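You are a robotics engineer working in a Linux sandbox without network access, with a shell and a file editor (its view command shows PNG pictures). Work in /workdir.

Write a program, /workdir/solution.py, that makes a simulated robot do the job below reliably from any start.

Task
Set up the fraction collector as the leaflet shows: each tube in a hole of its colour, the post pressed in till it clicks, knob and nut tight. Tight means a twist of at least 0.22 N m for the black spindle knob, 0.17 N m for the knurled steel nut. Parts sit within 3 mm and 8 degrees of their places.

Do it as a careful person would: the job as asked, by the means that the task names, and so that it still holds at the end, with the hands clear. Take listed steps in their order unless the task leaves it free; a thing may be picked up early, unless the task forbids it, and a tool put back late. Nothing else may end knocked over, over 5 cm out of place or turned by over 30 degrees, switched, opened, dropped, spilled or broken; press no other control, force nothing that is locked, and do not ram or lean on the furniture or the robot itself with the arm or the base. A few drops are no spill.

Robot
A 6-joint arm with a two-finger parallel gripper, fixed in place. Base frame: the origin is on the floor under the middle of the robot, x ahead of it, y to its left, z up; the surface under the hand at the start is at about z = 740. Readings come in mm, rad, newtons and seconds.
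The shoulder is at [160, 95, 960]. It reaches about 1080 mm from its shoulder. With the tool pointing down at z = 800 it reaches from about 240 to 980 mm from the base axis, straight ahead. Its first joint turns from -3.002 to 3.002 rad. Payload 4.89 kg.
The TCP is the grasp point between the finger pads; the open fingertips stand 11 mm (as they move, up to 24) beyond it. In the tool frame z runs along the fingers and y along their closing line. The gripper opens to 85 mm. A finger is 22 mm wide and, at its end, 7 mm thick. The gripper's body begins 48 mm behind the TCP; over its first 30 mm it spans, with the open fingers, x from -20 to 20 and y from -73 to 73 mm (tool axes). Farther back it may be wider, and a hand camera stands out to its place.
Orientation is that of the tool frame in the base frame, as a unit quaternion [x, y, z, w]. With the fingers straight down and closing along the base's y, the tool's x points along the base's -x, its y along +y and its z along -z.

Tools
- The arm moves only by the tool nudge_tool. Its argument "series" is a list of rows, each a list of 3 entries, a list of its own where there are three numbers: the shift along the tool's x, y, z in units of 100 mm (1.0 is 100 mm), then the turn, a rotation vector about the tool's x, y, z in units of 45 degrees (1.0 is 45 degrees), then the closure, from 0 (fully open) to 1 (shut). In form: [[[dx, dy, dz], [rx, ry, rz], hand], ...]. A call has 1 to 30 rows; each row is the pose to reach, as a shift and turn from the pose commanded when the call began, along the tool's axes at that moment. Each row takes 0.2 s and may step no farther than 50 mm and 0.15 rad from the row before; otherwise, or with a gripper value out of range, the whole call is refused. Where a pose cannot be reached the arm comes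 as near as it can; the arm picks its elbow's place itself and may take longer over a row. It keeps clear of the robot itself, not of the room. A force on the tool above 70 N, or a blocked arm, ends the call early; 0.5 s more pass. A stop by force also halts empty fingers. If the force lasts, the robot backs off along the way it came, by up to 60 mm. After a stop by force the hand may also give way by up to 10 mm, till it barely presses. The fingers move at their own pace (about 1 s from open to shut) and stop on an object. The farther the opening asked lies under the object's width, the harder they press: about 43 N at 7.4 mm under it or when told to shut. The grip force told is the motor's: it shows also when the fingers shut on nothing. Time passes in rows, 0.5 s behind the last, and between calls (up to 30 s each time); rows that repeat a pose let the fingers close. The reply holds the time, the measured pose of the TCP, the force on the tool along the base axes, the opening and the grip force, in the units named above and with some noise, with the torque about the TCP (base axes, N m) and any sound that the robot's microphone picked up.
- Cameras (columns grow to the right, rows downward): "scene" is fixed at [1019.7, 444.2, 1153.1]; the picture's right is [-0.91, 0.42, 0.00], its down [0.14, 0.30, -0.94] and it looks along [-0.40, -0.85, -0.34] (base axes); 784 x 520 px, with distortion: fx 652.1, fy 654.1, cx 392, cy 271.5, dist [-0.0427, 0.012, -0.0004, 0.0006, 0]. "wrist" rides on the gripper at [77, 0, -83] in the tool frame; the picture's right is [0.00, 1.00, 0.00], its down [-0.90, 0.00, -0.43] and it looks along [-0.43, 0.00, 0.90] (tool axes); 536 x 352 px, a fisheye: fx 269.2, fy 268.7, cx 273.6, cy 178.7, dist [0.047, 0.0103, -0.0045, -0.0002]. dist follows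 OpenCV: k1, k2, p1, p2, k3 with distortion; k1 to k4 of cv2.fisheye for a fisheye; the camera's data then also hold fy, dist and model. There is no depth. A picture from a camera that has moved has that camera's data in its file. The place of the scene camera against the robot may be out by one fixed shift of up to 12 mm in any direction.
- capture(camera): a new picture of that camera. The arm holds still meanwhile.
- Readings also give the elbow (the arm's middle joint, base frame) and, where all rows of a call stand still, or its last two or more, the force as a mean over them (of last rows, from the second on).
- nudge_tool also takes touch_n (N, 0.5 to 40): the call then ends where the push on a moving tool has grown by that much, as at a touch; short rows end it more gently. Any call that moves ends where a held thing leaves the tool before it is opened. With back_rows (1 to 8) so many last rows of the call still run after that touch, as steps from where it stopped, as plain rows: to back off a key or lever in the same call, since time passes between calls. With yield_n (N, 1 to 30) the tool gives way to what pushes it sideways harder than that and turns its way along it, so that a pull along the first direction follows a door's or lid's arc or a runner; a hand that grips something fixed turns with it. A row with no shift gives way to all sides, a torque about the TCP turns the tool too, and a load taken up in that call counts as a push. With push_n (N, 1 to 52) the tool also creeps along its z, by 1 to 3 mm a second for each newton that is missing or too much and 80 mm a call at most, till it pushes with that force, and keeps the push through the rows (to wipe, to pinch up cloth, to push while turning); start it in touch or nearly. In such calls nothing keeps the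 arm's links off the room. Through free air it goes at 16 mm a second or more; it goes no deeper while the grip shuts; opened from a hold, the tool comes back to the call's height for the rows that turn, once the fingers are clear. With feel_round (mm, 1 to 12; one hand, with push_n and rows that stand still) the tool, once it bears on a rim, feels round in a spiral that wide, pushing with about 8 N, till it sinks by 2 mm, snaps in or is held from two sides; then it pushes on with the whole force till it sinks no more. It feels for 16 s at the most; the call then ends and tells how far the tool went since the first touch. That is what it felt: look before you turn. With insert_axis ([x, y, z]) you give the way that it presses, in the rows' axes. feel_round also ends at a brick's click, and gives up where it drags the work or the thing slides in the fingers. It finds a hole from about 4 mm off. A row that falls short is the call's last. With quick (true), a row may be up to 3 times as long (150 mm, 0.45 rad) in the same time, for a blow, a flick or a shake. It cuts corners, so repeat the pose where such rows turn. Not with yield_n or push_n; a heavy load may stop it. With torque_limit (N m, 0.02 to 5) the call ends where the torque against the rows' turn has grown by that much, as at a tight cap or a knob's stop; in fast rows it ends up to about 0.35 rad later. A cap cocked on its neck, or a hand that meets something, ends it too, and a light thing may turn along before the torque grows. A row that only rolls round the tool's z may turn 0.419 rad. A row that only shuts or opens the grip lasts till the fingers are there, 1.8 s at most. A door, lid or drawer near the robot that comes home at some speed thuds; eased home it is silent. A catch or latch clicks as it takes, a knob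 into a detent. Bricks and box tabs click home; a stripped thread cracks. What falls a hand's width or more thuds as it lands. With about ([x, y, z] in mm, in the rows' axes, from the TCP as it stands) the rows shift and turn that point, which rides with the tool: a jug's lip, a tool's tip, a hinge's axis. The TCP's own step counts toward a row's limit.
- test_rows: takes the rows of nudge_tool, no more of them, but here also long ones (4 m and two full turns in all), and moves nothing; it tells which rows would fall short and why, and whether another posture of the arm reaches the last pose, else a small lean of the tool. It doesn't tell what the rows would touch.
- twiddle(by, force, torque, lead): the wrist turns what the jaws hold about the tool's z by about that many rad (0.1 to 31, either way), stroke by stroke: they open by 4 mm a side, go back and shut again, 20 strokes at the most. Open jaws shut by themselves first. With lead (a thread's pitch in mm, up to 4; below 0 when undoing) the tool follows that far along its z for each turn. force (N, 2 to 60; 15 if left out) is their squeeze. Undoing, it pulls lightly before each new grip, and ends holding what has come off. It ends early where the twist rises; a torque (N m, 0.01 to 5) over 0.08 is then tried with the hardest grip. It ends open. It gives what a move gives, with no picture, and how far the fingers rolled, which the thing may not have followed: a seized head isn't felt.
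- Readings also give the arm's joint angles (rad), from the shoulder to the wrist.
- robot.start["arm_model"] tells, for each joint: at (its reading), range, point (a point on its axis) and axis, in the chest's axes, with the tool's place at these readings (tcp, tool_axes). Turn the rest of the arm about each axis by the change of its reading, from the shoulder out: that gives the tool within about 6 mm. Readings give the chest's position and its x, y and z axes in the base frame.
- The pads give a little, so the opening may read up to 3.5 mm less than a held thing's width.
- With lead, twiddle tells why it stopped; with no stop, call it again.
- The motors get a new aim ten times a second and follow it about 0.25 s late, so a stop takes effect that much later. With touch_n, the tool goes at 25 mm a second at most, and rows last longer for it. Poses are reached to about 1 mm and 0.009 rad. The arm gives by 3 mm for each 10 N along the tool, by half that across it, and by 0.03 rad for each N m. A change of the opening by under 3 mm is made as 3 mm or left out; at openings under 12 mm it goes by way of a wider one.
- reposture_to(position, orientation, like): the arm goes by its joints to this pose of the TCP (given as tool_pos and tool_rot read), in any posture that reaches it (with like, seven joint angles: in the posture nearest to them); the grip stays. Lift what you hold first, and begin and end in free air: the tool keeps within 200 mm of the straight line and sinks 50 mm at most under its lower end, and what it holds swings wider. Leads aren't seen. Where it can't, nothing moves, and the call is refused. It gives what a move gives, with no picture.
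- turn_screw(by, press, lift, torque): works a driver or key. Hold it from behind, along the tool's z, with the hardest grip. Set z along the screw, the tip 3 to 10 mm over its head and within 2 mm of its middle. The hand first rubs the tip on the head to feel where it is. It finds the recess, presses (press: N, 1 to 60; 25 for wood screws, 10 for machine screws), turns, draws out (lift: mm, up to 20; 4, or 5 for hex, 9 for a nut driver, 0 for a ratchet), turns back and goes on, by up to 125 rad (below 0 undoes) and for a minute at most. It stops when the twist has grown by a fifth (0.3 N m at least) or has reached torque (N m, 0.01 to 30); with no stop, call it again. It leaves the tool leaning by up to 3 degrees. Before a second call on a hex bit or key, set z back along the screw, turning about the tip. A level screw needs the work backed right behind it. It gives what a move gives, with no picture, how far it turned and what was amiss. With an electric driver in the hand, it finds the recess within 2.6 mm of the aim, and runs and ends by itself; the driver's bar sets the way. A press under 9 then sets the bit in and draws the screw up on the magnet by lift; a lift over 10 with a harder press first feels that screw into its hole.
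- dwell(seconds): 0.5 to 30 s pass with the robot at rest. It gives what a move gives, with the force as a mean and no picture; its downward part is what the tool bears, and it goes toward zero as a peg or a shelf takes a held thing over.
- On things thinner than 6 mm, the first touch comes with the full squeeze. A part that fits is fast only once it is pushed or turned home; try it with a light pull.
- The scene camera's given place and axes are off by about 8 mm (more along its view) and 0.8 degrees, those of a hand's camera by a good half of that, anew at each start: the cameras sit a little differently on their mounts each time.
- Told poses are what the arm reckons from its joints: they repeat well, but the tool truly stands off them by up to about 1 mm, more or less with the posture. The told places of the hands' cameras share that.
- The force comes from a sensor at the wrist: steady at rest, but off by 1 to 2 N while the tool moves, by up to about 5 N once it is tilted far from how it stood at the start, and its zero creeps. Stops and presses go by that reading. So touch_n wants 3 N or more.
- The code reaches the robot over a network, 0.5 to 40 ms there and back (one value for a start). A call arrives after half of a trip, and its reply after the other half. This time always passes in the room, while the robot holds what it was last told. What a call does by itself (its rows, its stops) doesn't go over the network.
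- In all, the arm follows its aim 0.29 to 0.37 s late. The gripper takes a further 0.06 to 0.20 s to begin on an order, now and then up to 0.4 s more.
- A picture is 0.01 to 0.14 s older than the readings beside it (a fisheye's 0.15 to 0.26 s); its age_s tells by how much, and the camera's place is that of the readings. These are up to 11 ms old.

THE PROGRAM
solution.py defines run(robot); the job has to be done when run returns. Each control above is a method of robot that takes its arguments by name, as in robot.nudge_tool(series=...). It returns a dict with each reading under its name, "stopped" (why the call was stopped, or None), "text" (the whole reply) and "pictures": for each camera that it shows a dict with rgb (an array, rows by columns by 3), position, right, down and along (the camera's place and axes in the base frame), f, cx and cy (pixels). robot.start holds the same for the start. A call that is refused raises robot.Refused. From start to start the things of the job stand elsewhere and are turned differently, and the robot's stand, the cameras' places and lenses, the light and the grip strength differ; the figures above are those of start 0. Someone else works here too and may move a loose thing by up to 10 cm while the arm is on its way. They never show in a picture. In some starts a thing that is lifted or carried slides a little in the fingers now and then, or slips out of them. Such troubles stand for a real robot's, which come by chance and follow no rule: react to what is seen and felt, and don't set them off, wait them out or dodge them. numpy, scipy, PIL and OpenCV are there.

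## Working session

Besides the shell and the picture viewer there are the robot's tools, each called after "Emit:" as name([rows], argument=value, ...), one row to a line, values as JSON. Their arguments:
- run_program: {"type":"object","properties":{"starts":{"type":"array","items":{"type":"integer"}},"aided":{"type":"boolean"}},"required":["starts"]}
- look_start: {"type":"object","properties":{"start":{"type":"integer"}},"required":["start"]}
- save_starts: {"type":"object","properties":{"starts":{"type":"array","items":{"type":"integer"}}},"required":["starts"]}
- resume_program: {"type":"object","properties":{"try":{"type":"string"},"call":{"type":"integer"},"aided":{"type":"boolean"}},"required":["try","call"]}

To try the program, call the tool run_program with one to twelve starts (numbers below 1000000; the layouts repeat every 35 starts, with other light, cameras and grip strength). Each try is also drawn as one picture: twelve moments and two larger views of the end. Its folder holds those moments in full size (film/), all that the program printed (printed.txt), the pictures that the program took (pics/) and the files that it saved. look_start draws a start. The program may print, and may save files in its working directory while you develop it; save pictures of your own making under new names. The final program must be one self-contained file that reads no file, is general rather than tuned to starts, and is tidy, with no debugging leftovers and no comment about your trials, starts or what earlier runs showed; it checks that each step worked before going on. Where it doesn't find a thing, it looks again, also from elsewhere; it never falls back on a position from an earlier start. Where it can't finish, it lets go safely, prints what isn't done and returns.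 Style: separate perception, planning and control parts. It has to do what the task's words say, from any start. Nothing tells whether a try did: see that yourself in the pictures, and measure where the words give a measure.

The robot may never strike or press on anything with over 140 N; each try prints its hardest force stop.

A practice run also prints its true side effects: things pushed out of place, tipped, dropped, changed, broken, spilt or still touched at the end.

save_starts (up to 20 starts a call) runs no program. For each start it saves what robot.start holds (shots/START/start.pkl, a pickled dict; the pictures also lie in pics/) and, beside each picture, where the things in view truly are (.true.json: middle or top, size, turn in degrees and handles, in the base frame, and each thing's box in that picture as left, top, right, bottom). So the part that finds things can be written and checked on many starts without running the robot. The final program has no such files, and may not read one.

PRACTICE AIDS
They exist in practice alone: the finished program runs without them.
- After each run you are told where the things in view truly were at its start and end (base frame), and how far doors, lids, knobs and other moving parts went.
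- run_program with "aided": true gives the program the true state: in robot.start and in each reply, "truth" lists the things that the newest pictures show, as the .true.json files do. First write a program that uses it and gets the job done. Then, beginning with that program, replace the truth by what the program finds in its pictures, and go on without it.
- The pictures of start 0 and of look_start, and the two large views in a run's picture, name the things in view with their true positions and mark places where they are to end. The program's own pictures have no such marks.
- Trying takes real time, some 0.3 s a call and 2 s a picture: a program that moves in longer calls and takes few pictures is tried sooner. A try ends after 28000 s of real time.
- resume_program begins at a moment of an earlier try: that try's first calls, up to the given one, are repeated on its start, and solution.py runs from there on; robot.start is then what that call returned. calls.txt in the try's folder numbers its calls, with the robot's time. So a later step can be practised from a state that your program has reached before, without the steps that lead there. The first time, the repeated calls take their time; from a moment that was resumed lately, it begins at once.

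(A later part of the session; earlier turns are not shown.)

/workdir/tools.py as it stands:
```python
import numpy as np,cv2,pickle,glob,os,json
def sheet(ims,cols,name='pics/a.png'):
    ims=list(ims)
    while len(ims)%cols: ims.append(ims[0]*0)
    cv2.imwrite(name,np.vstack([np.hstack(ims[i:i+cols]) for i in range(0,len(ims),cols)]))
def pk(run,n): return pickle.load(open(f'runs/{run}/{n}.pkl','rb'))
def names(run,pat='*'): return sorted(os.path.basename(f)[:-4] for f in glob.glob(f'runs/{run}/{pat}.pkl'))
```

```bash
cd /workdir && cat src/3_vision.py src/4_scene.py
```

```text
# ======================================================================================
# Perception: pictures
# ======================================================================================

class Camera:
    """What is learnt about the wrist camera: how it sits on its mount, and its colour cast."""

    def __init__(self):
        self.mount = np.zeros(6)
        self.cast = np.zeros(2)


class View:
    """A picture of the wrist camera, with the hand as it stood."""

    def __init__(self, picture, tool, opening, camera):
        self.picture, self.tool, self.camera = picture, tool, camera
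        self.fingers, self.load = hand_bodies(tool, opening)[0], None
        self.image = cv2.GaussianBlur(picture["rgb"].astype(np.float32), (0, 0), 0.6)
        self.size = np.array(self.image.shape[1::-1])
        self.told_eye = np.array(picture["position"], float)
        self.told_axes = Rotation.from_matrix([picture[k] for k in ("right", "down", "along")])
        self.focal = np.array([picture["f"], picture["fy"]])
        self.centre = np.array([picture["cx"], picture["cy"]])
        self._flows, self._placed = {}, (None, None)

    @property
    def eye(self):
        return self._placement()[0]

    @property
    def axes(self):
        return self._placement()[1]

    def _placement(self):
        mount = self.camera.mount
        if self._placed[0] is not mount:
            eye = self.told_eye + mount[:3] @ self.told_axes.as_matrix()
            self._placed = mount, (eye, (Rotation.from_rotvec(mount[3:]) * self.told_axes).as_matrix())
        return self._placed[1]

    def imagined_from(self, tool, opening, load=None):
        """This view's geometry with the hand elsewhere, to tell what would be seen there."""
        move, view = tool @ inverse(self.tool), copy.copy(self)
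        view.tool, view.fingers, view.load = tool, hand_bodies(tool, opening)[0], load
        view.told_eye = carry(move, self.told_eye)
        view.told_axes = self.told_axes * Rotation.from_matrix(move[:3, :3]).inv()
        view._placed = (None, None)
        return view

    def project(self, points):
        local = (points - self.eye) @ self.axes.T
        aside = np.hypot(local[..., 0], local[..., 1]) + 1e-9
        angle = np.minimum(np.arctan2(aside, local[..., 2]), 1.5)
        bent = angle * np.polyval([*self.picture["dist"][::-1], 1], angle * angle)
        return local[..., :2] * (bent / aside)[..., None] * self.focal + self.centre

    def rays(self, pixels):
        lens = np.array([[self.focal[0], 0, self.centre[0]], [0, self.focal[1], self.centre[1]], [0, 0, 1]])
        flat = cv2.fisheye.undistortPoints(np.array(pixels, float).reshape(-1, 1, 2), lens,
                                           np.array(self.picture["dist"], float))
        return unit(np.c_[flat[:, 0], np.ones(len(flat))] @ self.axes)

    def inside(self, pixels, margin=4):
        return np.all((pixels > margin) & (pixels < self.size - 1 - margin), axis=-1)

    @cached_property
    def hand_mask(self):
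        columns, rows = np.meshgrid(*(np.arange(1.5, n, 4) for n in self.size))
        ends = self.eye + 400 * self.rays(np.c_[columns.ravel(), rows.ravel()])
        mask = self.fingers.hides(self.eye, ends, 0).reshape(rows.shape).astype(np.uint8)
        return cv2.resize(mask, self.size, interpolation=cv2.INTER_NEAREST) > 0

    @property
    def chroma(self):
        logs = np.log(cv2.GaussianBlur(self.image, (0, 0), 0.6) + 4)
        return logs[..., [0, 2]] - logs[..., 1:2]

    def colour_cast(self):
        """The chroma of neutral grey, judged from the dark fingers."""
        dark = self.hand_mask & (self.image.max(2) < np.percentile(self.image.max(2)[self.hand_mask], 40))
        return np.median(self.chroma[dark], axis=0) - (0.03, -0.07)

    @cached_property
    def colours(self):
        """The colour class of each pixel."""
        red, blue = np.moveaxis(self.chroma - self.camera.cast, 2, 0)
        hue, strength = np.degrees(np.arctan2(blue, red)) % 360, np.hypot(red, blue)
        colours = np.full(hue.shape, PLAIN, np.uint8)
        for colour, middle, width, least in (
                (BARE, 215, 32, 0.06), (GREEN, 215, 25, 0.37), (SLATE, 135, 35, 0.12),
                (BLUE, 130, 25, 0.42), (PURPLE, 58, 28, 0.15), (RED, 0, 20, 0.17),
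                (ORANGE, 309, 27, 0.33), (YELLOW, 269, 14, 0.3)):
            colours[(np.abs((hue - middle + 180) % 360 - 180) < width) & (strength > least)] = colour
        colours[self.hand_mask] = UNSEEN
        return colours

    def colours_at(self, points):
        pixels = self.project(points)
        column, row = np.moveaxis(np.clip(pixels + 0.5, 0, self.size - 1).astype(int), -1, 0)
        return np.where(self.inside(pixels, 1), self.colours[row, column], UNSEEN)

    def flow(self, blur):
        """Edge directions as doubled angles, with a length of about 1 on a clear edge."""
        if blur not in self._flows:
            logs = np.log(self.image + 25)
            dx, dy = (cv2.Sobel(logs, cv2.CV_32F, *order) / 8 for order in ((1, 0), (0, 1)))
            energy = (dx * dx + dy * dy).sum(2)
            flow = np.dstack([(dx * dx - dy * dy).sum(2), 2 * (dx * dy).sum(2)])
            flow /= (cv2.GaussianBlur(energy, (0, 0), 1.2) + 0.003)[..., None]
            self._flows[blur] = cv2.GaussianBlur(flow, (0, 0), blur) * np.hypot(1, blur / 1.3) * 0.7
        return self._flows[blur]

    @cached_property
    def detail(self):
        """How dense the edges are round each pixel."""
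        return cv2.GaussianBlur(np.linalg.norm(self.flow(0.5), axis=2), (0, 0), 2.0) * ~self.hand_mask

    def sample(self, field, pixels):
        return cv2.remap(field, pixels.astype(np.float32), None, cv2.INTER_LINEAR)

    def visible(self, body, points, others):
        seen = self.inside(self.project(points))
        for other, grow in [(body, -0.6), (self.fingers, 1.0), (self.load, 1.0)] + [(other, 0.5) for other in others]:
            if other and seen.any():
                seen[seen] = ~other.hides(self.eye, points[seen], grow)
        return seen

    def outline(self, body, others):
        """The body's edge points that can be seen, with their normals in the picture."""
        edges = body.shape.edges
        points, tangents = carry(body.pose, edges[:, :3]), edges[:, 3:6] @ body.pose[:3, :3].T
        sideways = np.cross(tangents, unit(self.eye - points))
        points = points + edges[:, 6:] * unit(sideways)
        seen = self.visible(body, points, others) & (np.linalg.norm(sideways, axis=1) > 0.2)
        points, tangents = points[seen], tangents[seen]
        along = unit(self.project(points + 0.1 * tangents) - self.project(points))
        return points, along[:, ::-1] * (1, -1)

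    def share_shown(self, body, others):
        """The share of the body's edges on the camera's side that are in the picture and not hidden."""
        points = carry(body.pose, body.shape.edges[:, :3])
        points = points[~body.hides(self.eye, points)]
        return self.visible(body, points, others).mean()

    def nearest_edges(self, pixels, normals, reach):
        """How far along its normal each point lies from an edge, and how clear that edge is."""
        steps = np.arange(-reach - 1, reach + 1.01, 0.25)
        line = pixels[:, None] + steps[None, :, None] * normals[:, None]
        profile = np.log(self.sample(self.image, line) + 25)
        slope, steps = np.linalg.norm(profile[:, 4:] - profile[:, :-4], axis=2), steps[3:-3]
        before, middle, after = slope[:, :-2], slope[:, 1:-1], slope[:, 2:]
        merit = middle * ((middle >= before) & (middle > after)) * np.exp(-0.5 * (steps / reach) ** 2)
        best = np.arange(len(pixels)), merit.argmax(1)
        bend = np.minimum(before[best] - 2 * middle[best] + after[best], -1e-6)
        offsets = steps[best[1]] + np.clip(0.125 * (before[best] - after[best]) / bend, -0.25, 0.25)
        return offsets, np.clip((merit[best] - 0.04) / 0.12, 0, 1)


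# ======================================================================================
# Perception: fitting a body to pictures
# ======================================================================================

def nearby(body, bodies, span=330):
    return [other for other in bodies if other is not body
            and np.linalg.norm(other.middle - body.middle) < span + other.radius]


def showing(body, views, others):
    """The views that show the body, nearest first."""
    shown = [view for view in views if len(view.outline(body, others)[0]) > 0.12 * len(body.shape.edges)]
    return sorted(shown, key=lambda view: np.linalg.norm(view.eye - body.middle))


def best_of(candidates):
    return max(candidates, key=lambda item: item[0], default=(0.0, None))


def agreement(body, views, others, shifts=np.zeros((1, 3)), blur=0.5):
    """How well edges and colours agree with the body at each shift, about 1 at best."""
    edge_sum, colour_sum, edge_count, colour_count = 0, 0, 0, 0
    shape = body.shape
    facing_up = shape.normals @ body.pose[2, :3] > 0.45
    painted = np.flatnonzero((shape.paint > PLAIN) | (shape.paint == PLAIN) & facing_up)
    painted = painted[::len(painted) // 100 + 1]
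    skin = carry(body.pose, shape.skin[painted])
    for view in views:
        points, normals = view.outline(body, others)
        if len(points) < 5:
            continue
        weight = 1 / np.linalg.norm(view.eye - body.middle) ** 2 * 300 ** 2
        flow = view.sample(view.flow(blur), view.project(points + shifts[:, None]))
        doubled = np.c_[normals[:, 0] ** 2 - normals[:, 1] ** 2, 2 * normals[:, 0] * normals[:, 1]]
        edge_sum += weight * np.minimum((flow * doubled).sum(2), 1).sum(1)
        edge_count += weight * len(points)
        seen = view.visible(body, skin, others)
        found, paint = view.colours_at(skin[seen] + shifts[:, None]), shape.paint[painted][seen]
        right, dull = (found == paint).sum(1), ((found == SLATE) & (paint == BLUE)).sum(1)
        colour_sum += weight * (right + np.minimum(dull, 2 * right))
        colour_count += weight * seen.sum()
    edges = edge_sum / (edge_count + 0.05 * len(shape.edges)) + np.zeros(len(shifts))
    return edges, colour_sum / (colour_count + 1e-6) + np.zeros(len(shifts))


def merit(body, views, others, shifts=np.zeros((1, 3)), blur=0.5):
    edges, colours = agreement(body, views, others, shifts, blur)
    return edges * (0.3 + 0.7 * np.minimum(colours / 0.4, 1)) + 0.05 * colours


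def scan(body, poses, views, others, span, step, axes=np.eye(3)[:2]):
    """The poses, each at its best shift along two axes, best first."""
    ticks = np.arange(-round(span / step), round(span / step) + 1) * step
    shifts = np.stack(np.meshgrid(ticks, ticks), -1).reshape(-1, 2) @ axes
    distance = min(np.linalg.norm(view.eye - body.middle) for view in views)
    blur = 1.0 if step * 270 / distance < 2.6 else 2.0
    found = []
    for pose in poses:
        merits = merit(body.at(pose), views, others, shifts, blur)
        found.append((merits.max(), shifted(pose, shifts[merits.argmax()])))
    return [pose for _, pose in sorted(found, key=lambda item: -item[0])]


def edge_equations(body, view, others, reach):
    """For each edge point: its place, its pixel error, that error's gradient, and a weight."""
    points, normals = view.outline(body, others)
    if len(points) == 0:
        return points, np.zeros(0), points, np.zeros(0)
    pixels = view.project(points)
    errors, weights = view.nearest_edges(pixels, normals, reach)
    moved = view.project(points[:, None] + 0.1 * np.eye(3)) - pixels[:, None]
    return points, errors, (moved * normals[:, None]).sum(2) / 0.1, weights


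def robust_solve(matrix, errors, weights, prior, spread, reach):
    """Least squares that discounts outliers, for a step with the given prior and spread."""
    scale = max(0.3, reach / 4)
    step = np.zeros(matrix.shape[1])
    for round_ in range(6):
        soft = scale * (3 if round_ < 2 else 1)
        share = weights / (1 + ((errors - matrix @ step) / soft) ** 2)
        normal = (matrix.T * share) @ matrix + np.diag(1 / spread ** 2)
        step = np.linalg.solve(normal, (matrix.T * share) @ errors + prior / spread ** 2)
    return step


def refine(body, views, others, spread, axes=np.eye(3), reaches=(3, 2.5, 2, 1.5, 1.5), about=None):
    """The body moved onto its edges. The spread tells how far it may shift along the axes
    and turn about them."""
    total = np.zeros(6)
    about = body.middle if about is None else about
    for reach in reaches:
        rows = [edge_equations(body, view, others, reach) for view in views]
        points, errors, slopes, weights = (np.concatenate(column) for column in zip(*rows))
        matrix = np.c_[slopes @ axes, np.cross(points - about, slopes) @ axes]
        step = robust_solve(matrix, errors, weights, -total, np.array(spread, float), reach)
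        total += step
        body = body.at(shifted(turned(body.pose, axes @ step[3:], about), axes @ step[:3]))
        about = about + axes @ step[:3]
    return body


def calibrate(camera, body, height, views, others, reaches):
    """Fits the camera's mount together with the place of a level body that lies at about
    this height. Returns the body."""
    spread = np.array([50, 50, 0.5, 0.5, 8, 8, 8, 0.012, 0.012, 0.012])
    for reach in reaches:
        rows = []
        for view in views:
            points, errors, slopes, weights = edge_equations(body, view, others, reach)
            rows.append((np.c_[slopes, np.cross(points - body.origin, slopes)[:, 2], -slopes @ view.axes.T,
                               np.cross(points - view.eye, slopes) @ view.axes.T], errors, weights))
        prior = np.r_[0, 0, height - body.origin[2], 0, -camera.mount]
        step = robust_solve(*(np.concatenate(column) for column in zip(*rows)), prior, spread, reach)
        body = body.at(shifted(turned(body.pose, step[3] * UP, body.origin), step[:3]))
        camera.mount = camera.mount + step[4:]
    return body


# ======================================================================================
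# Perception: the scene
# ======================================================================================

class Grid:
    """Square cells on the table round a centre."""

    def __init__(self, centre, span, step):
        self.span, self.step = step * round(span / step), step
        ticks = np.arange(-self.span, self.span + step / 2, step)
        self.cells = np.stack(np.meshgrid(centre[0] + ticks, centre[1] + ticks, [0.0]), -1)[:, :, 0]

    def share(self, views, colours, z):
        """For each cell the share of the views that see one of the colours there, at this
        height, and the number of views that see it at all."""
        votes, seen = 0, 0
        for view in views:
            found = view.colours_at(self.cells + z * UP)
            votes, seen = votes + np.isin(found, colours), seen + (found != UNSEEN)
        return (votes / np.maximum(seen, 1)).astype(np.float32), seen

    def detail(self, views, z):
        """For each cell how much detail all the views that see it have there, at this height."""
        total, seen = 0, 0
        for view in views:
            shown = view.colours_at(self.cells + z * UP) != UNSEEN
            total += shown * np.log(view.sample(view.detail, view.project(self.cells + z * UP)) + 0.05)
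            seen += shown
        return np.exp(total / np.maximum(seen, 1)).astype(np.float32) * (seen > 0)

    def disc(self, radius):
        size = 2 * int(radius / self.step + 0.5) + 1
        return cv2.getStructuringElement(cv2.MORPH_ELLIPSE, (size, size))

    def total(self, field, radius):
        return cv2.filter2D(field, -1, self.disc(radius).astype(np.float32))

    def patches(self, field, radius):
        """How much more of the field lies within the radius of each cell than round it."""
        outer = radius * 1.3 + 14
        inside, around = self.total(field, radius), self.total(field, outer)
        area = self.disc(radius).sum()
        return inside / area - 0.7 * (around - inside) / (self.disc(outer).sum() - area)

    def covered(self, bodies, z, margin):
        cells = self.cells + z * UP
        covered = np.zeros(cells.shape[:2], bool)
        for body in bodies:
            near = np.linalg.norm(cells - body.middle, axis=2) < body.radius + margin
            if near.any():
                covered[near] |= body.distance(cells[near]) < margin
        return covered


def resting(part, lean, table):
    """The part's pose when it rests on the table at this lean, with its spot over the origin."""
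    pose = frame(turn=(0, lean, 0))
    x, y, _ = carry(pose, part.spot)
    return shifted(pose, (-x, -y, table - carry(pose, part.shape.skin)[:, 2].min()))


def is_level(pose):
    return abs(pose[2, 2]) > np.cos(rad(12))


class TableMap:
    """Where the table is bare, and what stands on it besides the known bodies."""

    CLUTTER, FURNITURE, WALL = 28.0, 270.0, 700.0

    def __init__(self, centre, views, table):
        self.grid, self.table = Grid(centre, 760, 4), table
        share, seen = self.grid.share(views, [BARE], table)
        self.seen, self.bare = seen > 0, (share > 0.3) | (share * seen > 1.5)
        self.explained = np.zeros_like(self.bare)
        labels, _ = ndimage.label(ndimage.binary_opening(self.bare, iterations=3))
        top = labels == np.bincount(labels[labels > 0]).argmax()
        self.top = self.grid.cells[top]
        self.border = ConvexHull(self.top[:, :2]).equations

    def holds(self, points, margin=0.0):
        return np.all(points[..., :2] @ self.border[:, :2].T + self.border[:, 2] < -margin, axis=-1)

    def note(self, view):
        self.bare |= ndimage.binary_opening(view.colours_at(self.grid.cells + self.table * UP) == BARE)

    def explain(self, body):
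        self.explained |= self.grid.covered([body], self.table + 10, 7)

    def obstacles(self, leaflet):
        """Points on the racks and other low clutter, on big things, and on the wall at the
        table's right end."""
        cells = self.grid.cells
        unknown = ndimage.binary_opening(self.seen & ~self.bare & ~self.explained)
        points = [cells[unknown & self.holds(cells)] + (self.table + z) * UP for z in (10, self.CLUTTER)]
        yaw = rad(cv2.minAreaRect(self.top[:, :2].astype(np.float32))[2])
        square_on = standing(0, 0, self.table, yaw_of(leaflet.pose) + wrap(4 * (yaw - yaw_of(leaflet.pose))) / 4)
        top = carry(inverse(square_on), self.top)
        big = cv2.morphologyEx(unknown.astype(np.uint8), cv2.MORPH_OPEN, self.grid.disc(55)) > 0
        big &= carry(inverse(square_on), cells)[..., 1] > top[:, 1].min() + 60
        big &= ~ndimage.binary_erosion(big)
        points += [cells[big][::3] + (self.table + z) * UP for z in np.arange(60, self.FURNITURE + 1, 30)]
        y, z = np.meshgrid(np.arange(-300, top[:, 1].max(), 25), np.arange(0, self.WALL, 25))
        wall = np.c_[np.full(y.size, top[:, 0].max()), y.ravel(), z.ravel()]
        return np.vstack(points + [carry(square_on, wall)])

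    def free_places(self, bodies, room):
        """Places on the table with so much room round them."""
        free = self.bare & self.holds(self.grid.cells)
        for z in (10, 60):
            free &= ~self.grid.covered(bodies, self.table + z, 2)
        return self.grid.cells[ndimage.distance_transform_edt(free) * self.grid.step > room]


class Scene:
    """What stands where. A body is replaced whenever it is seen anew."""

    SOME, FAIR, GOOD = 0.25, 0.33, 0.45

    def __init__(self):
        self.camera = Camera()
        self.table = NOMINAL_TABLE
        self.map = None
        self.bodies = []
        self.mounted = []

    def the(self, part):
        return next((body for body in self.bodies if body.part is part), None)

    def replace(self, old, new):
        """Exchanges one body for another. Either may be None."""
        self.bodies = [body for body in self.bodies if body is not old] + ([new] if new else [])
        if old in self.mounted:
            self.mounted = [body for body in self.mounted if body is not old] + ([new] if new else [])
        if new and self.map:
            self.map.explain(new)
        return new

    def move_drive(self, drive):
        """Puts the drive at a new place, with all that is mounted on it."""
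        move = drive.pose @ inverse(self.the(DRIVE).pose)
        for body in list(self.mounted):
            self.replace(body, body.at(move @ body.pose))
        self.replace(self.the(DRIVE), drive)

    def around(self, body, former=None):
        """The other bodies near one. The spindle and the socket are not hidden by their drive."""
        whole = self.the(DRIVE) if body.part in (SPINDLE, POST_SOCKET) else former
        return [other for other in nearby(body, self.bodies) if other is not whole]

    def loose(self):
        return [body for body in self.bodies if body.part.grip and body not in self.mounted]

    def settle(self, body, views, others, sag=2.0):
        """Fits a body that rests on something."""
        lean = 1e-4 if is_level(body.pose) else 0.15
        turn = 1e-4 if is_level(body.pose) and not body.part.period else 0.15
        return refine(body, views, others, (6, 6, sag, lean, lean, turn))

    def seeds(self, part, views, grid, z, others, count=8):
        """Places where patches of the part's colours are seen at this height. The post mirrors
        the table, and is sought by the detail of its top."""
        share, seen = grid.share(views, part.colours, z)
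        share[grid.covered(others, z, 4) | (seen == 0)] = 0
        strength = grid.detail(views, z) if part is POST else grid.patches(share, part.patch)
        strength *= np.minimum(seen / min(3, len(views)), 1)
        strength[grid.covered(others, z, 5) | ~grid.disc(grid.span).astype(bool)] = 0
        if self.map:
            strength[~self.map.holds(grid.cells, 15)] = 0
        peaks = strength == cv2.dilate(strength, grid.disc(min(part.patch, 40) + 6))
        peaks &= strength > max(0.03, 0.25 * strength.max())
        return grid.cells[peaks][np.argsort(-strength[peaks])[:count]]

    def match(self, part, rest, place, views, others):
        """The best fit, with its merit, of the part in this rest near a place."""
        period = part.period if is_level(rest) else 360
        yaws = rad(np.arange(0, max(period, 1), 10 if part is DRIVE else 15))
        poses = [standing(*place[:2], 0, yaw) @ rest for yaw in yaws]
        body = Body(part.shape, poses[0], part)
        others = nearby(body, others)
        enough, views = min(3, len(views)), showing(body, views, others)[:6]
        if not views:
            return 0.0, None
        span, step = (28, 4) if part.patch > 60 else (10, 2)
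        fits = [self.settle(body.at(pose), views, others)
                for pose in scan(body, poses, views[:4], others, span, step)[:3]]
        return best_of((merit(fit, views, others)[0] * min(1, len(views) / enough), fit) for fit in fits
                       if abs(fit.spot[2] - body.spot[2]) < 12 - 6 * bool(self.map)
                       and all(other.distance([fit.spot])[0] > 0 for other in others))

    def search(self, part, views, centre, span, former=None):
        """The part as it is found within a span of the centre, or None."""
        others = [body for body in self.bodies if body is not former]
        grid = Grid(centre, span, 4 if part.patch < 60 else 8)
        best, body = 0.0, None
        for rests, lead in [(part.rests, 1.0)] + [([rest], 1.25) for rest in part.rare_rests]:
            poses = [resting(part, rad(lean), self.table + height) for lean, height in rests]
            fit, found = best_of(self.match(part, rest, seed, views, others) for rest in poses
                                 for seed in self.seeds(part, views, grid, carry(rest, part.spot)[2], others))
            if fit > max(self.FAIR, best * (lead if body and is_level(body.pose) else 1)):
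                best, body = fit, found
            if best > self.GOOD:
                break
        return body

    def confirm(self, body, views, former=None, span=6):
        """The body fitted near its place in close views, and its merit in the last of them."""
        others, poses = self.around(body, former), [body.pose]
        if body.part.period or not is_level(body.pose):
            turn = min(rad(7), 3 / body.radius)
            poses += [turned(body.pose, way * turn * UP, body.spot) for way in (-1, 1)]
        fit = self.settle(body.at(scan(body, poses, views, others, span, 1.2)[0]), views, others)
        return min(merit(fit, shown, others)[0] for shown in (views, views[-1:])), fit

    def held(self, load, view):
        """The load fitted between the fingers, and its merit."""
        axes, grip = view.tool[:3, :3], carry(load.pose, load.part.grip)
        spread = (2, 1, 0.15, 0.002, 0.003, 0.03 if load.part in (DISC, ARM) else 0.002)
        fit = refine(load, [view], [], spread, axes, (4, 3, 2, 1.5, 1.5), grip)
        steady = merit(fit, [view], [])[0]
        pitches = rad((0, -5, 5, -11, 11, -18, 18))
        poses = [turned(load.pose, pitch * axes[:, 1], grip) for pitch in pitches]
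        slid = [refine(load.at(pose), [view], [], (2, 1, 2, 0.002, 0.08, spread[5]), axes, about=grip)
                for pose in scan(load, poses, [view], [], 12, 1.0, axes.T[[0, 2]])[:2]]
        return best_of([(steady, fit)] + [(merit(body, [view], [])[0] - 0.11, body) for body in slid])

    def find_leaflet(self, views, bearing):
        """The leaflet stands somewhere beyond the drive and faces the robot's side."""
        drive = self.the(DRIVE)
        guesses = [standing(*(drive.middle + 170 * level(yaw))[:2], self.table, yaw - np.pi / 2)
                   for yaw in bearing + rad(np.arange(-48, 49, 6))]
        body = Body(LEAFLET.shape, guesses[0], LEAFLET)
        fits = [refine(body.at(pose), views, [drive], (20, 20, 1e-2, 1e-4, 1e-4, 0.1), reaches=(8, 6, 4, 3, 2))
                for pose in scan(body, guesses, views, [drive], 130, 8)[:4]]
        return best_of((merit(fit, views, [drive])[0], fit) for fit in fits)
```

```bash
cd /workdir && cat src/5_planning.py src/6_control.py src/dev_hook.py dv.py
```

```text
# ======================================================================================
# Planning
# ======================================================================================

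class Kinematics:
    """The arm's joints for a pose of the tool, with the elbow up."""

    UPPER_ARM, FOREARM, OFFSET, WRIST, TOOL = 425.0, 392.0, 134.0, 100.0, 242.0

    def __init__(self, start):
        model = start["arm_model"]
        self.shoulder = np.array(start["chest position"]) + model["point"][0]
        self.limits = np.delete(np.array(model["range"], float), 2, axis=0)

    def polar(self, point):
        x, y = point[:2] - self.shoulder[:2]
        return np.hypot(x, y), np.arctan2(y, x)

    def point(self, reach, bearing, z):
        return (self.shoulder + reach * level(bearing)) * (1, 1, 0) + z * UP

    def solve(self, tool, margin=0.12):
        """Joint angles and points along the arm's links, or None if out of reach."""
        along = tool[:3, 2]
        wrist = tool[:3, 3] - self.TOOL * along
        reach, bearing = self.polar(wrist)
        if reach < 2 * self.OFFSET:
            return None
        pan = bearing - np.arcsin(self.OFFSET / reach)
        out, side = level(pan), level(pan + np.pi / 2)
        link = unit(np.cross(along, side))
        corner = wrist - self.WRIST * link
        end = corner - self.OFFSET * side
        x, z = (end - self.shoulder) @ out, end[2] - self.shoulder[2]
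        a, b = self.UPPER_ARM, self.FOREARM
        cosine = (x * x + z * z - a * a - b * b) / (2 * a * b)
        if abs(cosine) > np.cos(0.3):
            return None
        bend = np.arccos(cosine)
        lift = np.arctan2(x, z) - np.arctan2(b * np.sin(bend), a + b * np.cos(bend))
        pitch = lift + bend + np.arctan2(link[2], link @ out)
        roll = np.arctan2(np.cross(link, -tool[:3, 0]) @ along, link @ -tool[:3, 0])
        joints = np.array([pan, lift, bend, pitch, np.arccos(along @ side), roll])
        if np.any(joints < self.limits[:, 0] + margin) or np.any(joints > self.limits[:, 1] - margin):
            return None
        elbow = self.shoulder + a * (np.sin(lift) * out + np.cos(lift) * UP)
        links = np.vstack([np.linspace(wrist, corner, 3), np.linspace(corner, end, 4)[1:],
                           np.linspace(end, elbow, 8)[1:]])
        return joints, links

    def coordinates(self, tool):
        """Reach, bearing, height, heading and tilt. The heading follows the last joint."""
        solution = self.solve(tool, margin=-0.1)
        reach, bearing = self.polar(tool[:3, 3])
        guess = solution[0][0] - solution[0][5] if solution else bearing
        return np.array([reach, bearing, tool[2, 3], guess + wrap(heading_of(tool) - guess), tilt_of(tool)])

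    def within_reach(self, reach, bearing, z, heading, tilt):
        """The pose with these coordinates, drawn in as far as the arm needs."""
        for shorter in np.arange(0, 300, 8):
            tool = tool_pose(self.point(reach - shorter, bearing, z), heading, tilt)
            if self.solve(tool, margin=0.0):
                return tool
        return tool_pose(self.point(reach, bearing, z), heading, tilt)


class Obstacles:
    """The table and points on all that the arm must keep off."""

    AMPLE = 40.0

    def __init__(self, points, table, kinematics):
        self.tree, self.table, self.kinematics = cKDTree(points), table, kinematics

    def gap(self, body, table=True):
        near = self.tree.data[self.tree.query_ball_point(body.middle, body.radius + 20)]
        gap = body.distance(near).min() if len(near) else self.AMPLE
        return min(gap, self.AMPLE, body.skin[:, 2].min() - self.table + 2.5 if table else np.inf)

    def slack(self, tool, opening, load=None):
        """The room that the hand, the arm and the load have at this pose."""
        solution = self.kinematics.solve(tool)
        if solution is None:
            return -np.inf
        fingers, housing = hand_bodies(tool, opening)
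        slack = min(self.gap(fingers), self.gap(housing) - 8, self.tree.query(solution[1])[0].min() - 70)
        return min(slack, self.gap(load)) if load else slack


# A goal is a pose for a part, and how far above that pose the part may first touch something.
Goal = namedtuple("Goal", "pose entry")
# A grasp ends either at the goal or, with a lean, at rest on the table.
Grasp = namedtuple("Grasp", "tool opening lean slack")


def upright_tilt(hold):
    """The hand's tilt at which a part that is held like this stands upright."""
    return np.arctan2(-hold[0, 2], -hold[2, 2])


def posed_over(goal, hold, heading, tilt):
    """The hand's pose at which the held part's origin is at the goal's."""
    tool = tool_pose((0, 0, 0), heading, tilt)
    return shifted(tool, goal[:3, 3] - (tool @ hold)[:3, 3])


class Planner:
    TILTS = rad((0, 12, -12, 20, 28, -24, 36, -34, 43, -48, -55))
    LEAST_TILT, MOST_TILT = rad(-56), rad(44)
    TRANSIT = 150.0
    ENOUGH = 4.0

    def __init__(self, kinematics, scene):
        self.kinematics, self.scene = kinematics, scene
        self.fixtures = np.array([[1e4, 0, 0]])

    def obstacles(self, without=None):
        points = [body.skin for body in self.scene.bodies if body is not without]
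        return Obstacles(np.vstack(points + [self.fixtures]), self.scene.table, self.kinematics)

    def headings(self, point, step=15):
        """Headings all round, beginning with those that point away from the robot."""
        turns = sorted(np.arange(-180 + step, 181, step), key=abs)
        return self.kinematics.polar(point)[1] + rad(turns)

    def route(self, start, goal, opening, hold=None, load=None):
        """Poses that lead up, across and down to the goal, as low as is safe."""
        kinematics, obstacles = self.kinematics, self.obstacles()
        first, last = kinematics.coordinates(start), kinematics.coordinates(goal)
        lowest = max(first[2], last[2])
        if np.linalg.norm(start[:2, 3] - goal[:2, 3]) > 90:
            hanging = start[2, 3] - load.skin[:, 2].min() if load else 0
            lowest = max(lowest, self.scene.table + self.TRANSIT + max(hanging, 30))
        routes = []
        for height in lowest + np.array([0, 30, 60, 100, 150, 200]):
            corners = [first, np.r_[first[:2], height, first[3:]], np.r_[last[:2], height, last[3:]], last]
            poses = []
            for a, b in zip(corners, corners[1:]):
                count = int(np.max(np.abs(b - a) * (1, max(a[0], b[0]), 1, 300, 300)) / 36 + 0.98)
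                poses += [kinematics.within_reach(*c) for c in np.linspace(a, b, count + 1)[1:]]
            worst = np.inf
            for pose in poses[:-1]:
                aside = min(np.linalg.norm(pose[:2, 3] - end[:2, 3])
                            + 100 * abs(wrap(heading_of(pose) - heading_of(end))) for end in (start, goal))
                if aside > 3:
                    room = obstacles.slack(pose, opening, load and load.at(pose @ hold))
                    worst = min(worst, room - min(20, aside / 3))
            routes.append((worst, poses[:-1] + [goal]))
            if worst >= 0:
                break
        return best_of(routes)[1]

    def viewpoint(self, body, view, near, opening, earlier=(), hold=None, load=None, distance=185):
        """A pose close to another that shows the body from a side that the earlier eyes lack."""
        obstacles, others = self.obstacles(), self.scene.around(body)
        camera = carry(inverse(view.tool), view.eye)
        sides = [unit(body.spot - eye) for eye in earlier]
        aims = [unit(np.array(aim)) for aim in ((-0.42, 0, 1), (-0.2, 0, 1), (0.05, 0, 1), (-0.1, 0.8, 1), (-0.1, -0.8, 1))]
        options = []
        for heading in self.headings(body.spot, 20):
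            for tilt in rad((0, 18, 34, -16)):
                axes = tool_pose((0, 0, 0), heading, tilt)
                for rank, aim in enumerate(aims):
                    ray = carry(axes, aim)
                    apart = min([np.arccos(np.clip(ray @ side, -1, 1)) for side in sides] + [rad(42)])
                    slant = abs(np.arccos(-ray[2]) - rad(33))
                    for farther in (0, 45, 110):
                        tool = shifted(axes, body.spot - (distance + farther) * ray - carry(axes, camera))
                        cost = (0.35 * abs(wrap(heading - heading_of(near))) + 0.5 * abs(tilt - tilt_of(near))
                                + 0.06 * rank + farther / 150 - 3 * apart + 0.8 * slant)
                        options.append((cost, tool))
        clear = []
        for _, tool in sorted(options, key=lambda item: item[0]):
            if self.kinematics.solve(tool, margin=0.25) is None:
                continue
            carried = load and load.at(tool @ hold)
            share = view.imagined_from(tool, opening, carried).share_shown(body, others)
            if share > 0.25 and obstacles.slack(tool, opening, carried) > 18:
                clear.append((share, tool))
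                if share > 0.75 or len(clear) > 25:
                    break
        return best_of(clear)[1]

    def placing(self, part, hold, goal, obstacles, opening):
        """The hand's pose that brings the held part to its goal, and the slack there."""
        tilt = upright_tilt(hold)
        if part.period:
            first = yaw_of(goal.pose) - yaw_of(tool_pose((0, 0, 0), 0, tilt) @ hold)
            headings = first + rad(np.arange(0, 360, part.period))
        else:
            headings = self.headings(goal.pose[:3, 3])
        options = []
        for heading in headings:
            tool = posed_over(goal.pose, hold, heading, tilt)
            slack = min(obstacles.slack(shifted(tool, z * UP), opening) for z in (0, goal.entry + 35))
            away = abs(wrap(heading - self.kinematics.polar(tool[:3, 3])[1]))
            options.append((min(slack, 7) - 0.4 * away, tool, slack))
        return max(options, key=lambda item: item[0])[1:]

    def grips(self, body):
        """Ways to put the hand round a body, each with a cost."""
        part, grip = body.part, carry(body.pose, body.part.grip)
        if not is_level(body.pose):
            headings = np.arctan2(body.pose[1, 2], body.pose[0, 2]) + np.array([0, np.pi])
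        elif part.period:
            headings = yaw_of(body.pose) + rad(np.arange(0, 360, min(part.period, 180)))
        else:
            headings = self.headings(grip)
        if part is DISC:
            headings = self.headings(grip)
        bearing = self.kinematics.polar(grip)[1]
        for tilt in self.TILTS:
            for heading in headings:
                axes = tool_pose((0, 0, 0), heading, tilt)
                for rank, depth in enumerate(part.depths):
                    tool = shifted(axes, grip - (fingertip(part.width) - depth) * axes[:3, 2])
                    yield 4 * abs(tilt) + 0.4 * abs(wrap(heading - bearing)) + 0.8 * rank, tool

    def endings(self, part, hold, far):
        """What a grasp can end in: None for the goal, or a lean at rest on the table; with a cost."""
        tilt = upright_tilt(hold)
        if abs(tilt) < (rad(1.5) if part in (KNOB, NUT) else rad(46)):
            yield 4 * abs(tilt), None
        if self.LEAST_TILT <= tilt <= self.MOST_TILT and (far or abs(tilt) > rad(5)):
            yield 8 + 3 * abs(tilt - rad(12)), 0.0
        for lean in rad([lean for lean, _ in part.rare_rests if 60 < lean < 100][:1]):
            for way in (-1, 1):
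                resting_tilt = wrap(tilt - way * lean)
                if abs(tilt) > rad(115) and self.LEAST_TILT <= resting_tilt <= self.MOST_TILT:
                    yield 20 + 3 * abs(resting_tilt - rad(12)), way * lean

    def grasp(self, body, goal, hand):
        """The best way to take the body on its way to the goal, staying with the hand's turn if that will do."""
        part, obstacles, own = body.part, self.obstacles(without=body), body.skin
        far = self.kinematics.polar(body.origin)[0] > 780
        there = np.linalg.norm((hand[:3, 3] - body.spot)[:2]) < 60
        options = [(cost + extra - 1.5 * (there and angle_between(tool, hand) < rad(6)), tool, lean)
                   for cost, tool in self.grips(body)
                   if all(self.kinematics.solve(shifted(tool, z * UP)) for z in (0, 55))
                   for extra, lean in self.endings(part, inverse(tool) @ body.pose, far)]
        at_goal, rated = {}, []
        for cost, tool, lean in sorted(options, key=lambda item: item[0]):
            if rated and best_of(rated)[0] > -cost:
                break
            hold = inverse(tool) @ body.pose
            for extra, opening in ((0, part.width + 13), (1, part.width + 8)):
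                slack = min(obstacles.slack(shifted(tool, z * UP), opening) for z in (0, 25, 55))
                slack = min(slack, 3 * hand_bodies(tool, opening)[0].distance(own).min() + 1)
                if lean is None and slack > -5:
                    key = tuple(np.round(10 * hold[:3] if part.period else 10 * hold[:3, 2:]).ravel())
                    if key not in at_goal:
                        at_goal[key] = self.placing(part, hold, goal, obstacles, part.width + 7)[1]
                    slack = min(slack, at_goal[key] + 2)
                lack = max(0, 8 - slack) * 0.4 + max(0, self.ENOUGH - slack) * 4
                rated.append((-cost - extra - lack, Grasp(tool, opening, lean, slack)))
        grasp = best_of(rated)[1]
        if grasp is None or grasp.slack < -4:
            raise Trouble(f"there is no room to take the {part.name}")
        return grasp

    def setting_down(self, load, hold, lean):
        """The hand's pose that rests the load on a free part of the table at this lean."""
        obstacles, tilt = self.obstacles(), wrap(upright_tilt(hold) - lean)
        for room in (75, 55, 40):
            places = self.scene.map.free_places(self.scene.bodies, room + max(0, load.radius - 40))
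            reach = np.linalg.norm(places[:, :2] - self.kinematics.shoulder[:2], axis=1)
            cost = np.linalg.norm(places - load.middle, axis=1) + 5 * np.maximum(np.abs(reach - 580) - 130, 0)
            for place in places[np.argsort(cost)][:1500:40]:
                for heading in self.headings(place, 30):
                    axes = tool_pose((0, 0, 0), heading, tilt)
                    body = load.at(axes @ hold)
                    foot = np.r_[body.middle[:2], body.skin[:, 2].min()]
                    tool = shifted(axes, place + self.scene.table * UP - foot)
                    if min(obstacles.slack(shifted(tool, z * UP), load.part.width + 12) for z in (0, 60)) > 3:
                        return tool
        raise Trouble(f"there is no room to set the {load.part.name} down")


# ======================================================================================
# Control
# ======================================================================================

class Arm:
    """Moves the hand, and knows what it holds."""

    STEP, TURN, WIDEST = 45.0, 0.14, 85.0
    GIVE = np.array([0.14, 0.14, 0.3])

    def __init__(self, robot):
        self.robot, self.reading = robot, robot.start
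        self.opening = self.WIDEST
        self.part, self.hold = None, None
        self.free_force = np.zeros(3)

    @property
    def tool(self):
        return frame(self.reading["tool_pos"], Rotation.from_quat(self.reading["tool_rot"]).as_rotvec())

    @property
    def load(self):
        return self.part and Body(self.part.shape, self.tool @ self.hold, self.part)

    @property
    def force(self):
        return np.array(self.reading.get("mean force", self.reading["ft_force"]), float)

    @property
    def push(self):
        """The force on the hand, beyond that when it last hung free."""
        return self.force - self.free_force

    def send(self, moves, **options):
        """Runs one call. Each move is a pose relative to the hand's present one."""
        closure = float(np.clip(1 - self.opening / self.WIDEST, 0, 1))
        rows = [[(move[:3, 3] / 100).tolist(),
                 (Rotation.from_matrix(move[:3, :3]).as_rotvec() / rad(45)).tolist(), closure] for move in moves]
        self.reading = self.robot.nudge_tool(series=rows, **options)
        return not self.reading["stopped"]

    def nudge(self, shift):
        """A short step along the base's axes, and a rest in which the force is read."""
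        self.send([frame(shift @ self.tool[:3, :3])] * 3)

    def follow(self, poses, step=STEP, **options):
        """Goes through the poses. Tells whether it got to the end without a stop."""
        while poses:
            path, last = [], self.tool
            for pose in poses:
                move = inverse(last) @ pose
                shift, turn = move[:3, 3], Rotation.from_matrix(move[:3, :3]).as_rotvec()
                count = int(max(np.linalg.norm(shift) / step, np.linalg.norm(turn) / self.TURN) + 0.999) or 1
                path += [last @ frame(shift * k / count, turn * k / count) for k in range(1, count + 1)]
                last = pose
            moves, poses = [inverse(self.tool) @ pose for pose in path[:28]], path[28:]
            if not self.send(moves + moves[-1:] * 2, **options):
                return False
        return True

    def line_up(self, pose):
        """Goes to a pose nearby as exactly as it can, and notes the force in free air there."""
        for _ in range(2):
            self.follow([pose], step=15)
            if np.linalg.norm((self.tool - pose)[:2, 3]) < 0.7 and angle_between(self.tool, pose) < 0.01:
                break
        self.free_force = self.force

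    def rise(self, height, **options):
        return self.follow([shifted(self.tool, height * UP)], step=15, **options)

    def touch_down(self, z, force, step=4):
        """Goes down to this height or until something pushes back. Tells whether something did."""
        return not self.follow([shifted(self.tool, (z - self.tool[2, 3]) * UP)], step, touch_n=force)

    def ease(self):
        """Gives way until nothing pushes on the hand."""
        if self.reading["stopped"]:
            self.nudge(0 * UP)
        for _ in range(4):
            if np.linalg.norm(self.push) > 3:
                self.nudge(np.clip(self.push * self.GIVE, -8, 8))

    def set_opening(self, opening):
        self.opening = float(np.clip(opening, 0, self.WIDEST))
        self.nudge(0 * UP)

    def holds(self, part):
        return part.width - 4.5 < self.reading["grip_width"] < part.width + 3 and self.reading["grip_force"] > 4

    def release(self, margin=7):
        part, self.part = self.part, None
        self.set_opening(part.width + margin)

    def press(self, force):
        """Presses down step by step, giving way sideways, up to a force. Tells whether it clicked."""
        for _ in range(25):
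            self.nudge(np.clip(self.push * self.GIVE, -1, 1) * (1, 1, 0) - 2 * UP)
            if "snap" in self.reading["text"] or "click" in self.reading["text"]:
                return True
            if self.push[2] > force:
                break
        return False

    def feel_in(self, force=9, radius=3):
        """Feels for the opening that the load rests on the rim of."""
        self.send([np.eye(4)] * 5, push_n=force, feel_round=radius, insert_axis=(-self.tool[2, :3]).tolist())

    def screw(self, lead, torque, lowest):
        """Turns what is between the jaws until the twist rises, going down with it."""
        z = self.tool[2, 3]
        for _ in range(5):
            self.reading = self.robot.twiddle(by=25, force=25, torque=torque, lead=lead)
            self.opening = self.reading["grip_width"]
            if self.reading["stopped"] or "stopped:" in self.reading["text"]:
                break
            z = max(z - lead * self.reading["fingers rolled"] / (2 * np.pi), lowest)
            self.rise(z - self.tool[2, 3])

    def twist(self, torque):
        """Twists what the jaws hold up to a torque. Tells whether it bore that much."""
        rest = self.reading["wrist_torque"][2]
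        for _ in range(15):
            self.send([frame(turn=(0, 0, 0.008))] * 3)
            if self.reading["wrist_torque"][2] - rest > torque:
                return True
        return False




# ---- development only
import time, pickle, traceback
_log=open('log.txt','w');_n=[0]
np.set_printoptions(precision=1,suppress=True,linewidth=220)
def L(*a): print(*a,file=_log,flush=True)
def _ps(P): return '%.1f,%.1f,%.1f'%(P[0,3],P[1,3],P[2,3]-740)
def _tl(T): return _ps(T)+' h%.0f t%.1f'%(np.degrees(heading_of(T)),np.degrees(tilt_of(T)))
def _b(b): return 'None' if b is None else '%s(%s y%.1f%s)'%(b.part.name,_ps(b.pose),np.degrees(yaw_of(b.pose)),'' if lean_of(b.pose)<.02 else ' l%.0f'%np.degrees(lean_of(b.pose)))
_STD=('mean force','t','tool_pos','tool_rot','ft_force','wrist_torque','grip_width','grip_force','joint angles','elbow',"joints allow a turn about the tool's z of",'chest position','chest axes')
def _extra(r): return [x for x in r['text'].split('\n') if x.split(':')[0] not in _STD and x.strip()]
_PARTS={p.name:p for p in [DRIVE,SPINDLE,POST_SOCKET,LEAFLET,DISC,*LOOSE_PARTS]}
def _wrap(cls,name,after=None,before=None):
    f=getattr(cls,name)
    def g(self,*a,**k):
        if before: before(self,*a,**k)
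        t=time.process_time();r=f(self,*a,**k)
        if after: after(self,r,time.process_time()-t,*a,**k)
        return r
    setattr(cls,name,g)
class _Rob:
    def __init__(s,r): s.r=r;s.start=r.start;s.Refused=r.Refused;s.n=0
    def __getattr__(s,name):
        def f(**k):
            s.n+=1;r=getattr(s.r,name)(**k)
            if name!='capture':
                T=frame(r['tool_pos'],Rotation.from_quat(r['tool_rot']).as_rotvec());o={a:b for a,b in k.items() if a not in('series','insert_axis')}
                L('  .%d t%.0f %s n%d %s F%s Tz%.2f w%.1f/%.0f'%(s.n,r['t'],o or '',len(k.get('series',[])),_tl(T),np.array(r.get('mean force',r['ft_force'])),r['wrist_torque'][2],r['grip_width'],r['grip_force']),*_extra(r))
            return r
        return f
def _look(self,v,dt,*a,**k):
    _n[0]+=1;v.n=_n[0];p=dict(v.picture);ok,j=cv2.imencode('.png',p['rgb']);p['rgb']=j
    pickle.dump(dict(picture=p,tool=v.tool,w=self.arm.reading['grip_width'],mount=self.scene.camera.mount,cast=self.scene.camera.cast,table=self.scene.table,
        bodies=[(b.part.name,b.pose,b in self.scene.mounted) for b in self.scene.bodies],part=self.arm.part and self.arm.part.name,hold=self.arm.hold,hold0=_h[0]),open('v%03d.pkl'%_n[0],'wb'))
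    L(' view',_n[0],_tl(v.tool))
_h=[None]
_wrap(Job,'look',_look,before=lambda s,*a,**k:_h.__setitem__(0,s.arm.hold))
_wrap(Job,'carry_out',before=lambda s,st:L('== STEP',st.part.name,'call',s.robot.n))
_wrap(Job,'survey',lambda s,r,dt:L('survey %.0fs table %.1f mount'%(dt,s.scene.table),s.scene.camera.mount*[1,1,1,1e3,1e3,1e3],*map(_b,s.scene.bodies)))
_wrap(Scene,'search',lambda s,r,dt,p,v,*a,**k:L(' search',p.name,_b(r),'%.2f'%merit(r,showing(r,v,s.around(r,*a[2:]))[:6],s.around(r,*a[2:]))[0] if r else '','%.0fs'%dt))
_wrap(Scene,'confirm',lambda s,r,dt,b,v,*a,**k:L(' confirm',[getattr(x,'n',0) for x in v],'%.2f'%r[0],_b(r[1]),'d',r[1].origin-b.origin))
_wrap(Scene,'held',lambda s,r,dt,b,v:L(' held %.2f'%r[0],'d',(r[1].origin-b.origin)@v.tool[:3,:3],'a%.1f'%np.degrees(angle_between(r[1].pose,b.pose))))
_wrap(Planner,'grasp',lambda s,r,dt,b,g,h:L(' grasp',_b(b),_tl(r.tool),'o%.0f'%r.opening,r.lean,'slack %.1f %.1fs'%(r.slack,dt)))
_wrap(Job,'insert',before=lambda s,st,seat:L(' insert seat',_tl(seat)))
_wrap(Job,'set_down',before=lambda s,l:L(' set_down',l))
_init=Trouble.__init__
def _tr(self,*a): L('!! TROUBLE',*a);_init(self,*a)
Trouble.__init__=_tr
def run(robot):
    try: Job(_Rob(robot)).run()
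    except Exception: L(traceback.format_exc());print('CRASH',traceback.format_exc()[-100:])
import glob,time,sys,pickle,os,re
_src=''.join(open(f).read() for f in sorted(glob.glob('/workdir/src/[0-9]*.py')))
open('/tmp/sol_dev.py','w').write(_src);sys.path.insert(0,'/tmp')
from sol_dev import *
from tools import *
from lay import truth
np.set_printoptions(precision=3,suppress=True,linewidth=200)
def mkview(p,cam):
    T=p.get('tool')
    if T is None:
        A=np.array([p['right'],p['down'],p['along']]);R=A.T@np.array([[0,1,0],[-0.9024,0,-0.431],[-0.431,0,0.9024]])
        T=frame(p['position']-R@[77.5,0,-83],Rotation.from_matrix(R).as_rotvec())
    return View(p,T,p.get('w',85),cam)
def crop(v,bodies,others=(),size=300,half=None,at=None,dots=True):
    uv=v.project(bodies[0].skin if at is None else np.array([at]));c=(uv.min(0)+uv.max(0))/2;h=half or (uv.max(0)-uv.min(0)).max()/2*1.15+6;s=size/2/h
    M=np.array([[-s,0,size/2+s*c[0]],[0,-s,size/2+s*c[1]]])
    im=cv2.warpAffine(v.picture['rgb'][:,:,::-1],M,(size,size),flags=cv2.INTER_CUBIC)
    for b in bodies if dots else []:
        P,_=v.outline(b,[o for o in list(others)+list(bodies) if o is not b])
        for q in v.project(P)@M[:,:2].T+M[:,2]: cv2.circle(im,(int(q[0]*8),int(q[1]*8)),7,(255,0,255) if len(b.shape.paint) and b.shape.paint.max() in(RED,ORANGE) else (0,0,255),-1,cv2.LINE_AA,3)
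    return im
PAL=np.array([(128,128,128),(200,230,200),(0,0,255),(0,128,255),(0,255,255),(0,160,0),(255,0,0),(255,0,170),(200,150,110),(0,0,0)],np.uint8)
PARTS={p.name:p for p in [DRIVE,SPINDLE,POST_SOCKET,LEAFLET,DISC,*LOOSE_PARTS]}
def rundir(r): return sorted(glob.glob(f'/workdir/runs/{r}*'))[0]
def lv(run,n,sc=None):
    d=pickle.load(open(f'{rundir(run)}/v{n:03d}.pkl','rb'));p=d['picture'];p['rgb']=cv2.imdecode(p['rgb'],1)
    if sc is None:
        sc=Scene();sc.camera.mount=d['mount'];sc.camera.cast=d['cast'];sc.table=d['table']
        for nm,pose,m in d['bodies']:
            b=Body(PARTS[nm].shape,pose,PARTS[nm]);sc.bodies.append(b)
            if m: sc.mounted.append(b)
    v=View(p,d['tool'],d['w'],sc.camera);v.n=n
    v.held=Body(PARTS[d['part']].shape,d['tool']@d['hold'],PARTS[d['part']]) if d['part'] else None
    return v,sc
def full(v,bodies=(),s=1):
    im=cv2.resize(v.picture['rgb'][::-1,::-1,::-1],None,fx=s,fy=s,interpolation=cv2.INTER_CUBIC)
    for b in bodies:
        P,_=v.outline(b,[o for o in bodies if o is not b])
        for q in (v.size-.5-v.project(P))*s-.5: cv2.circle(im,(int(q[0]*8),int(q[1]*8)),5,(0,255,255) if b.part and RED in b.part.colours else (0,0,255),-1,cv2.LINE_AA,3)
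    return im
def planner_at(run,n):
    v,sc=lv(run,n);s=int(rundir(run).split('start')[1])%35
    V=[lv(run,k,sc)[0] for k in range(1,11)];sc.map=TableMap(sc.the(DRIVE).middle,V,sc.table)
    for b in lv(run,11)[1].bodies+sc.bodies: sc.map.explain(b)
    pl=Planner(Kinematics(pickle.load(open(f'/workdir/shots/{s}/start.pkl','rb'))),sc);pl.fixtures=sc.map.obstacles(sc.the(LEAFLET));return v,sc,pl
```

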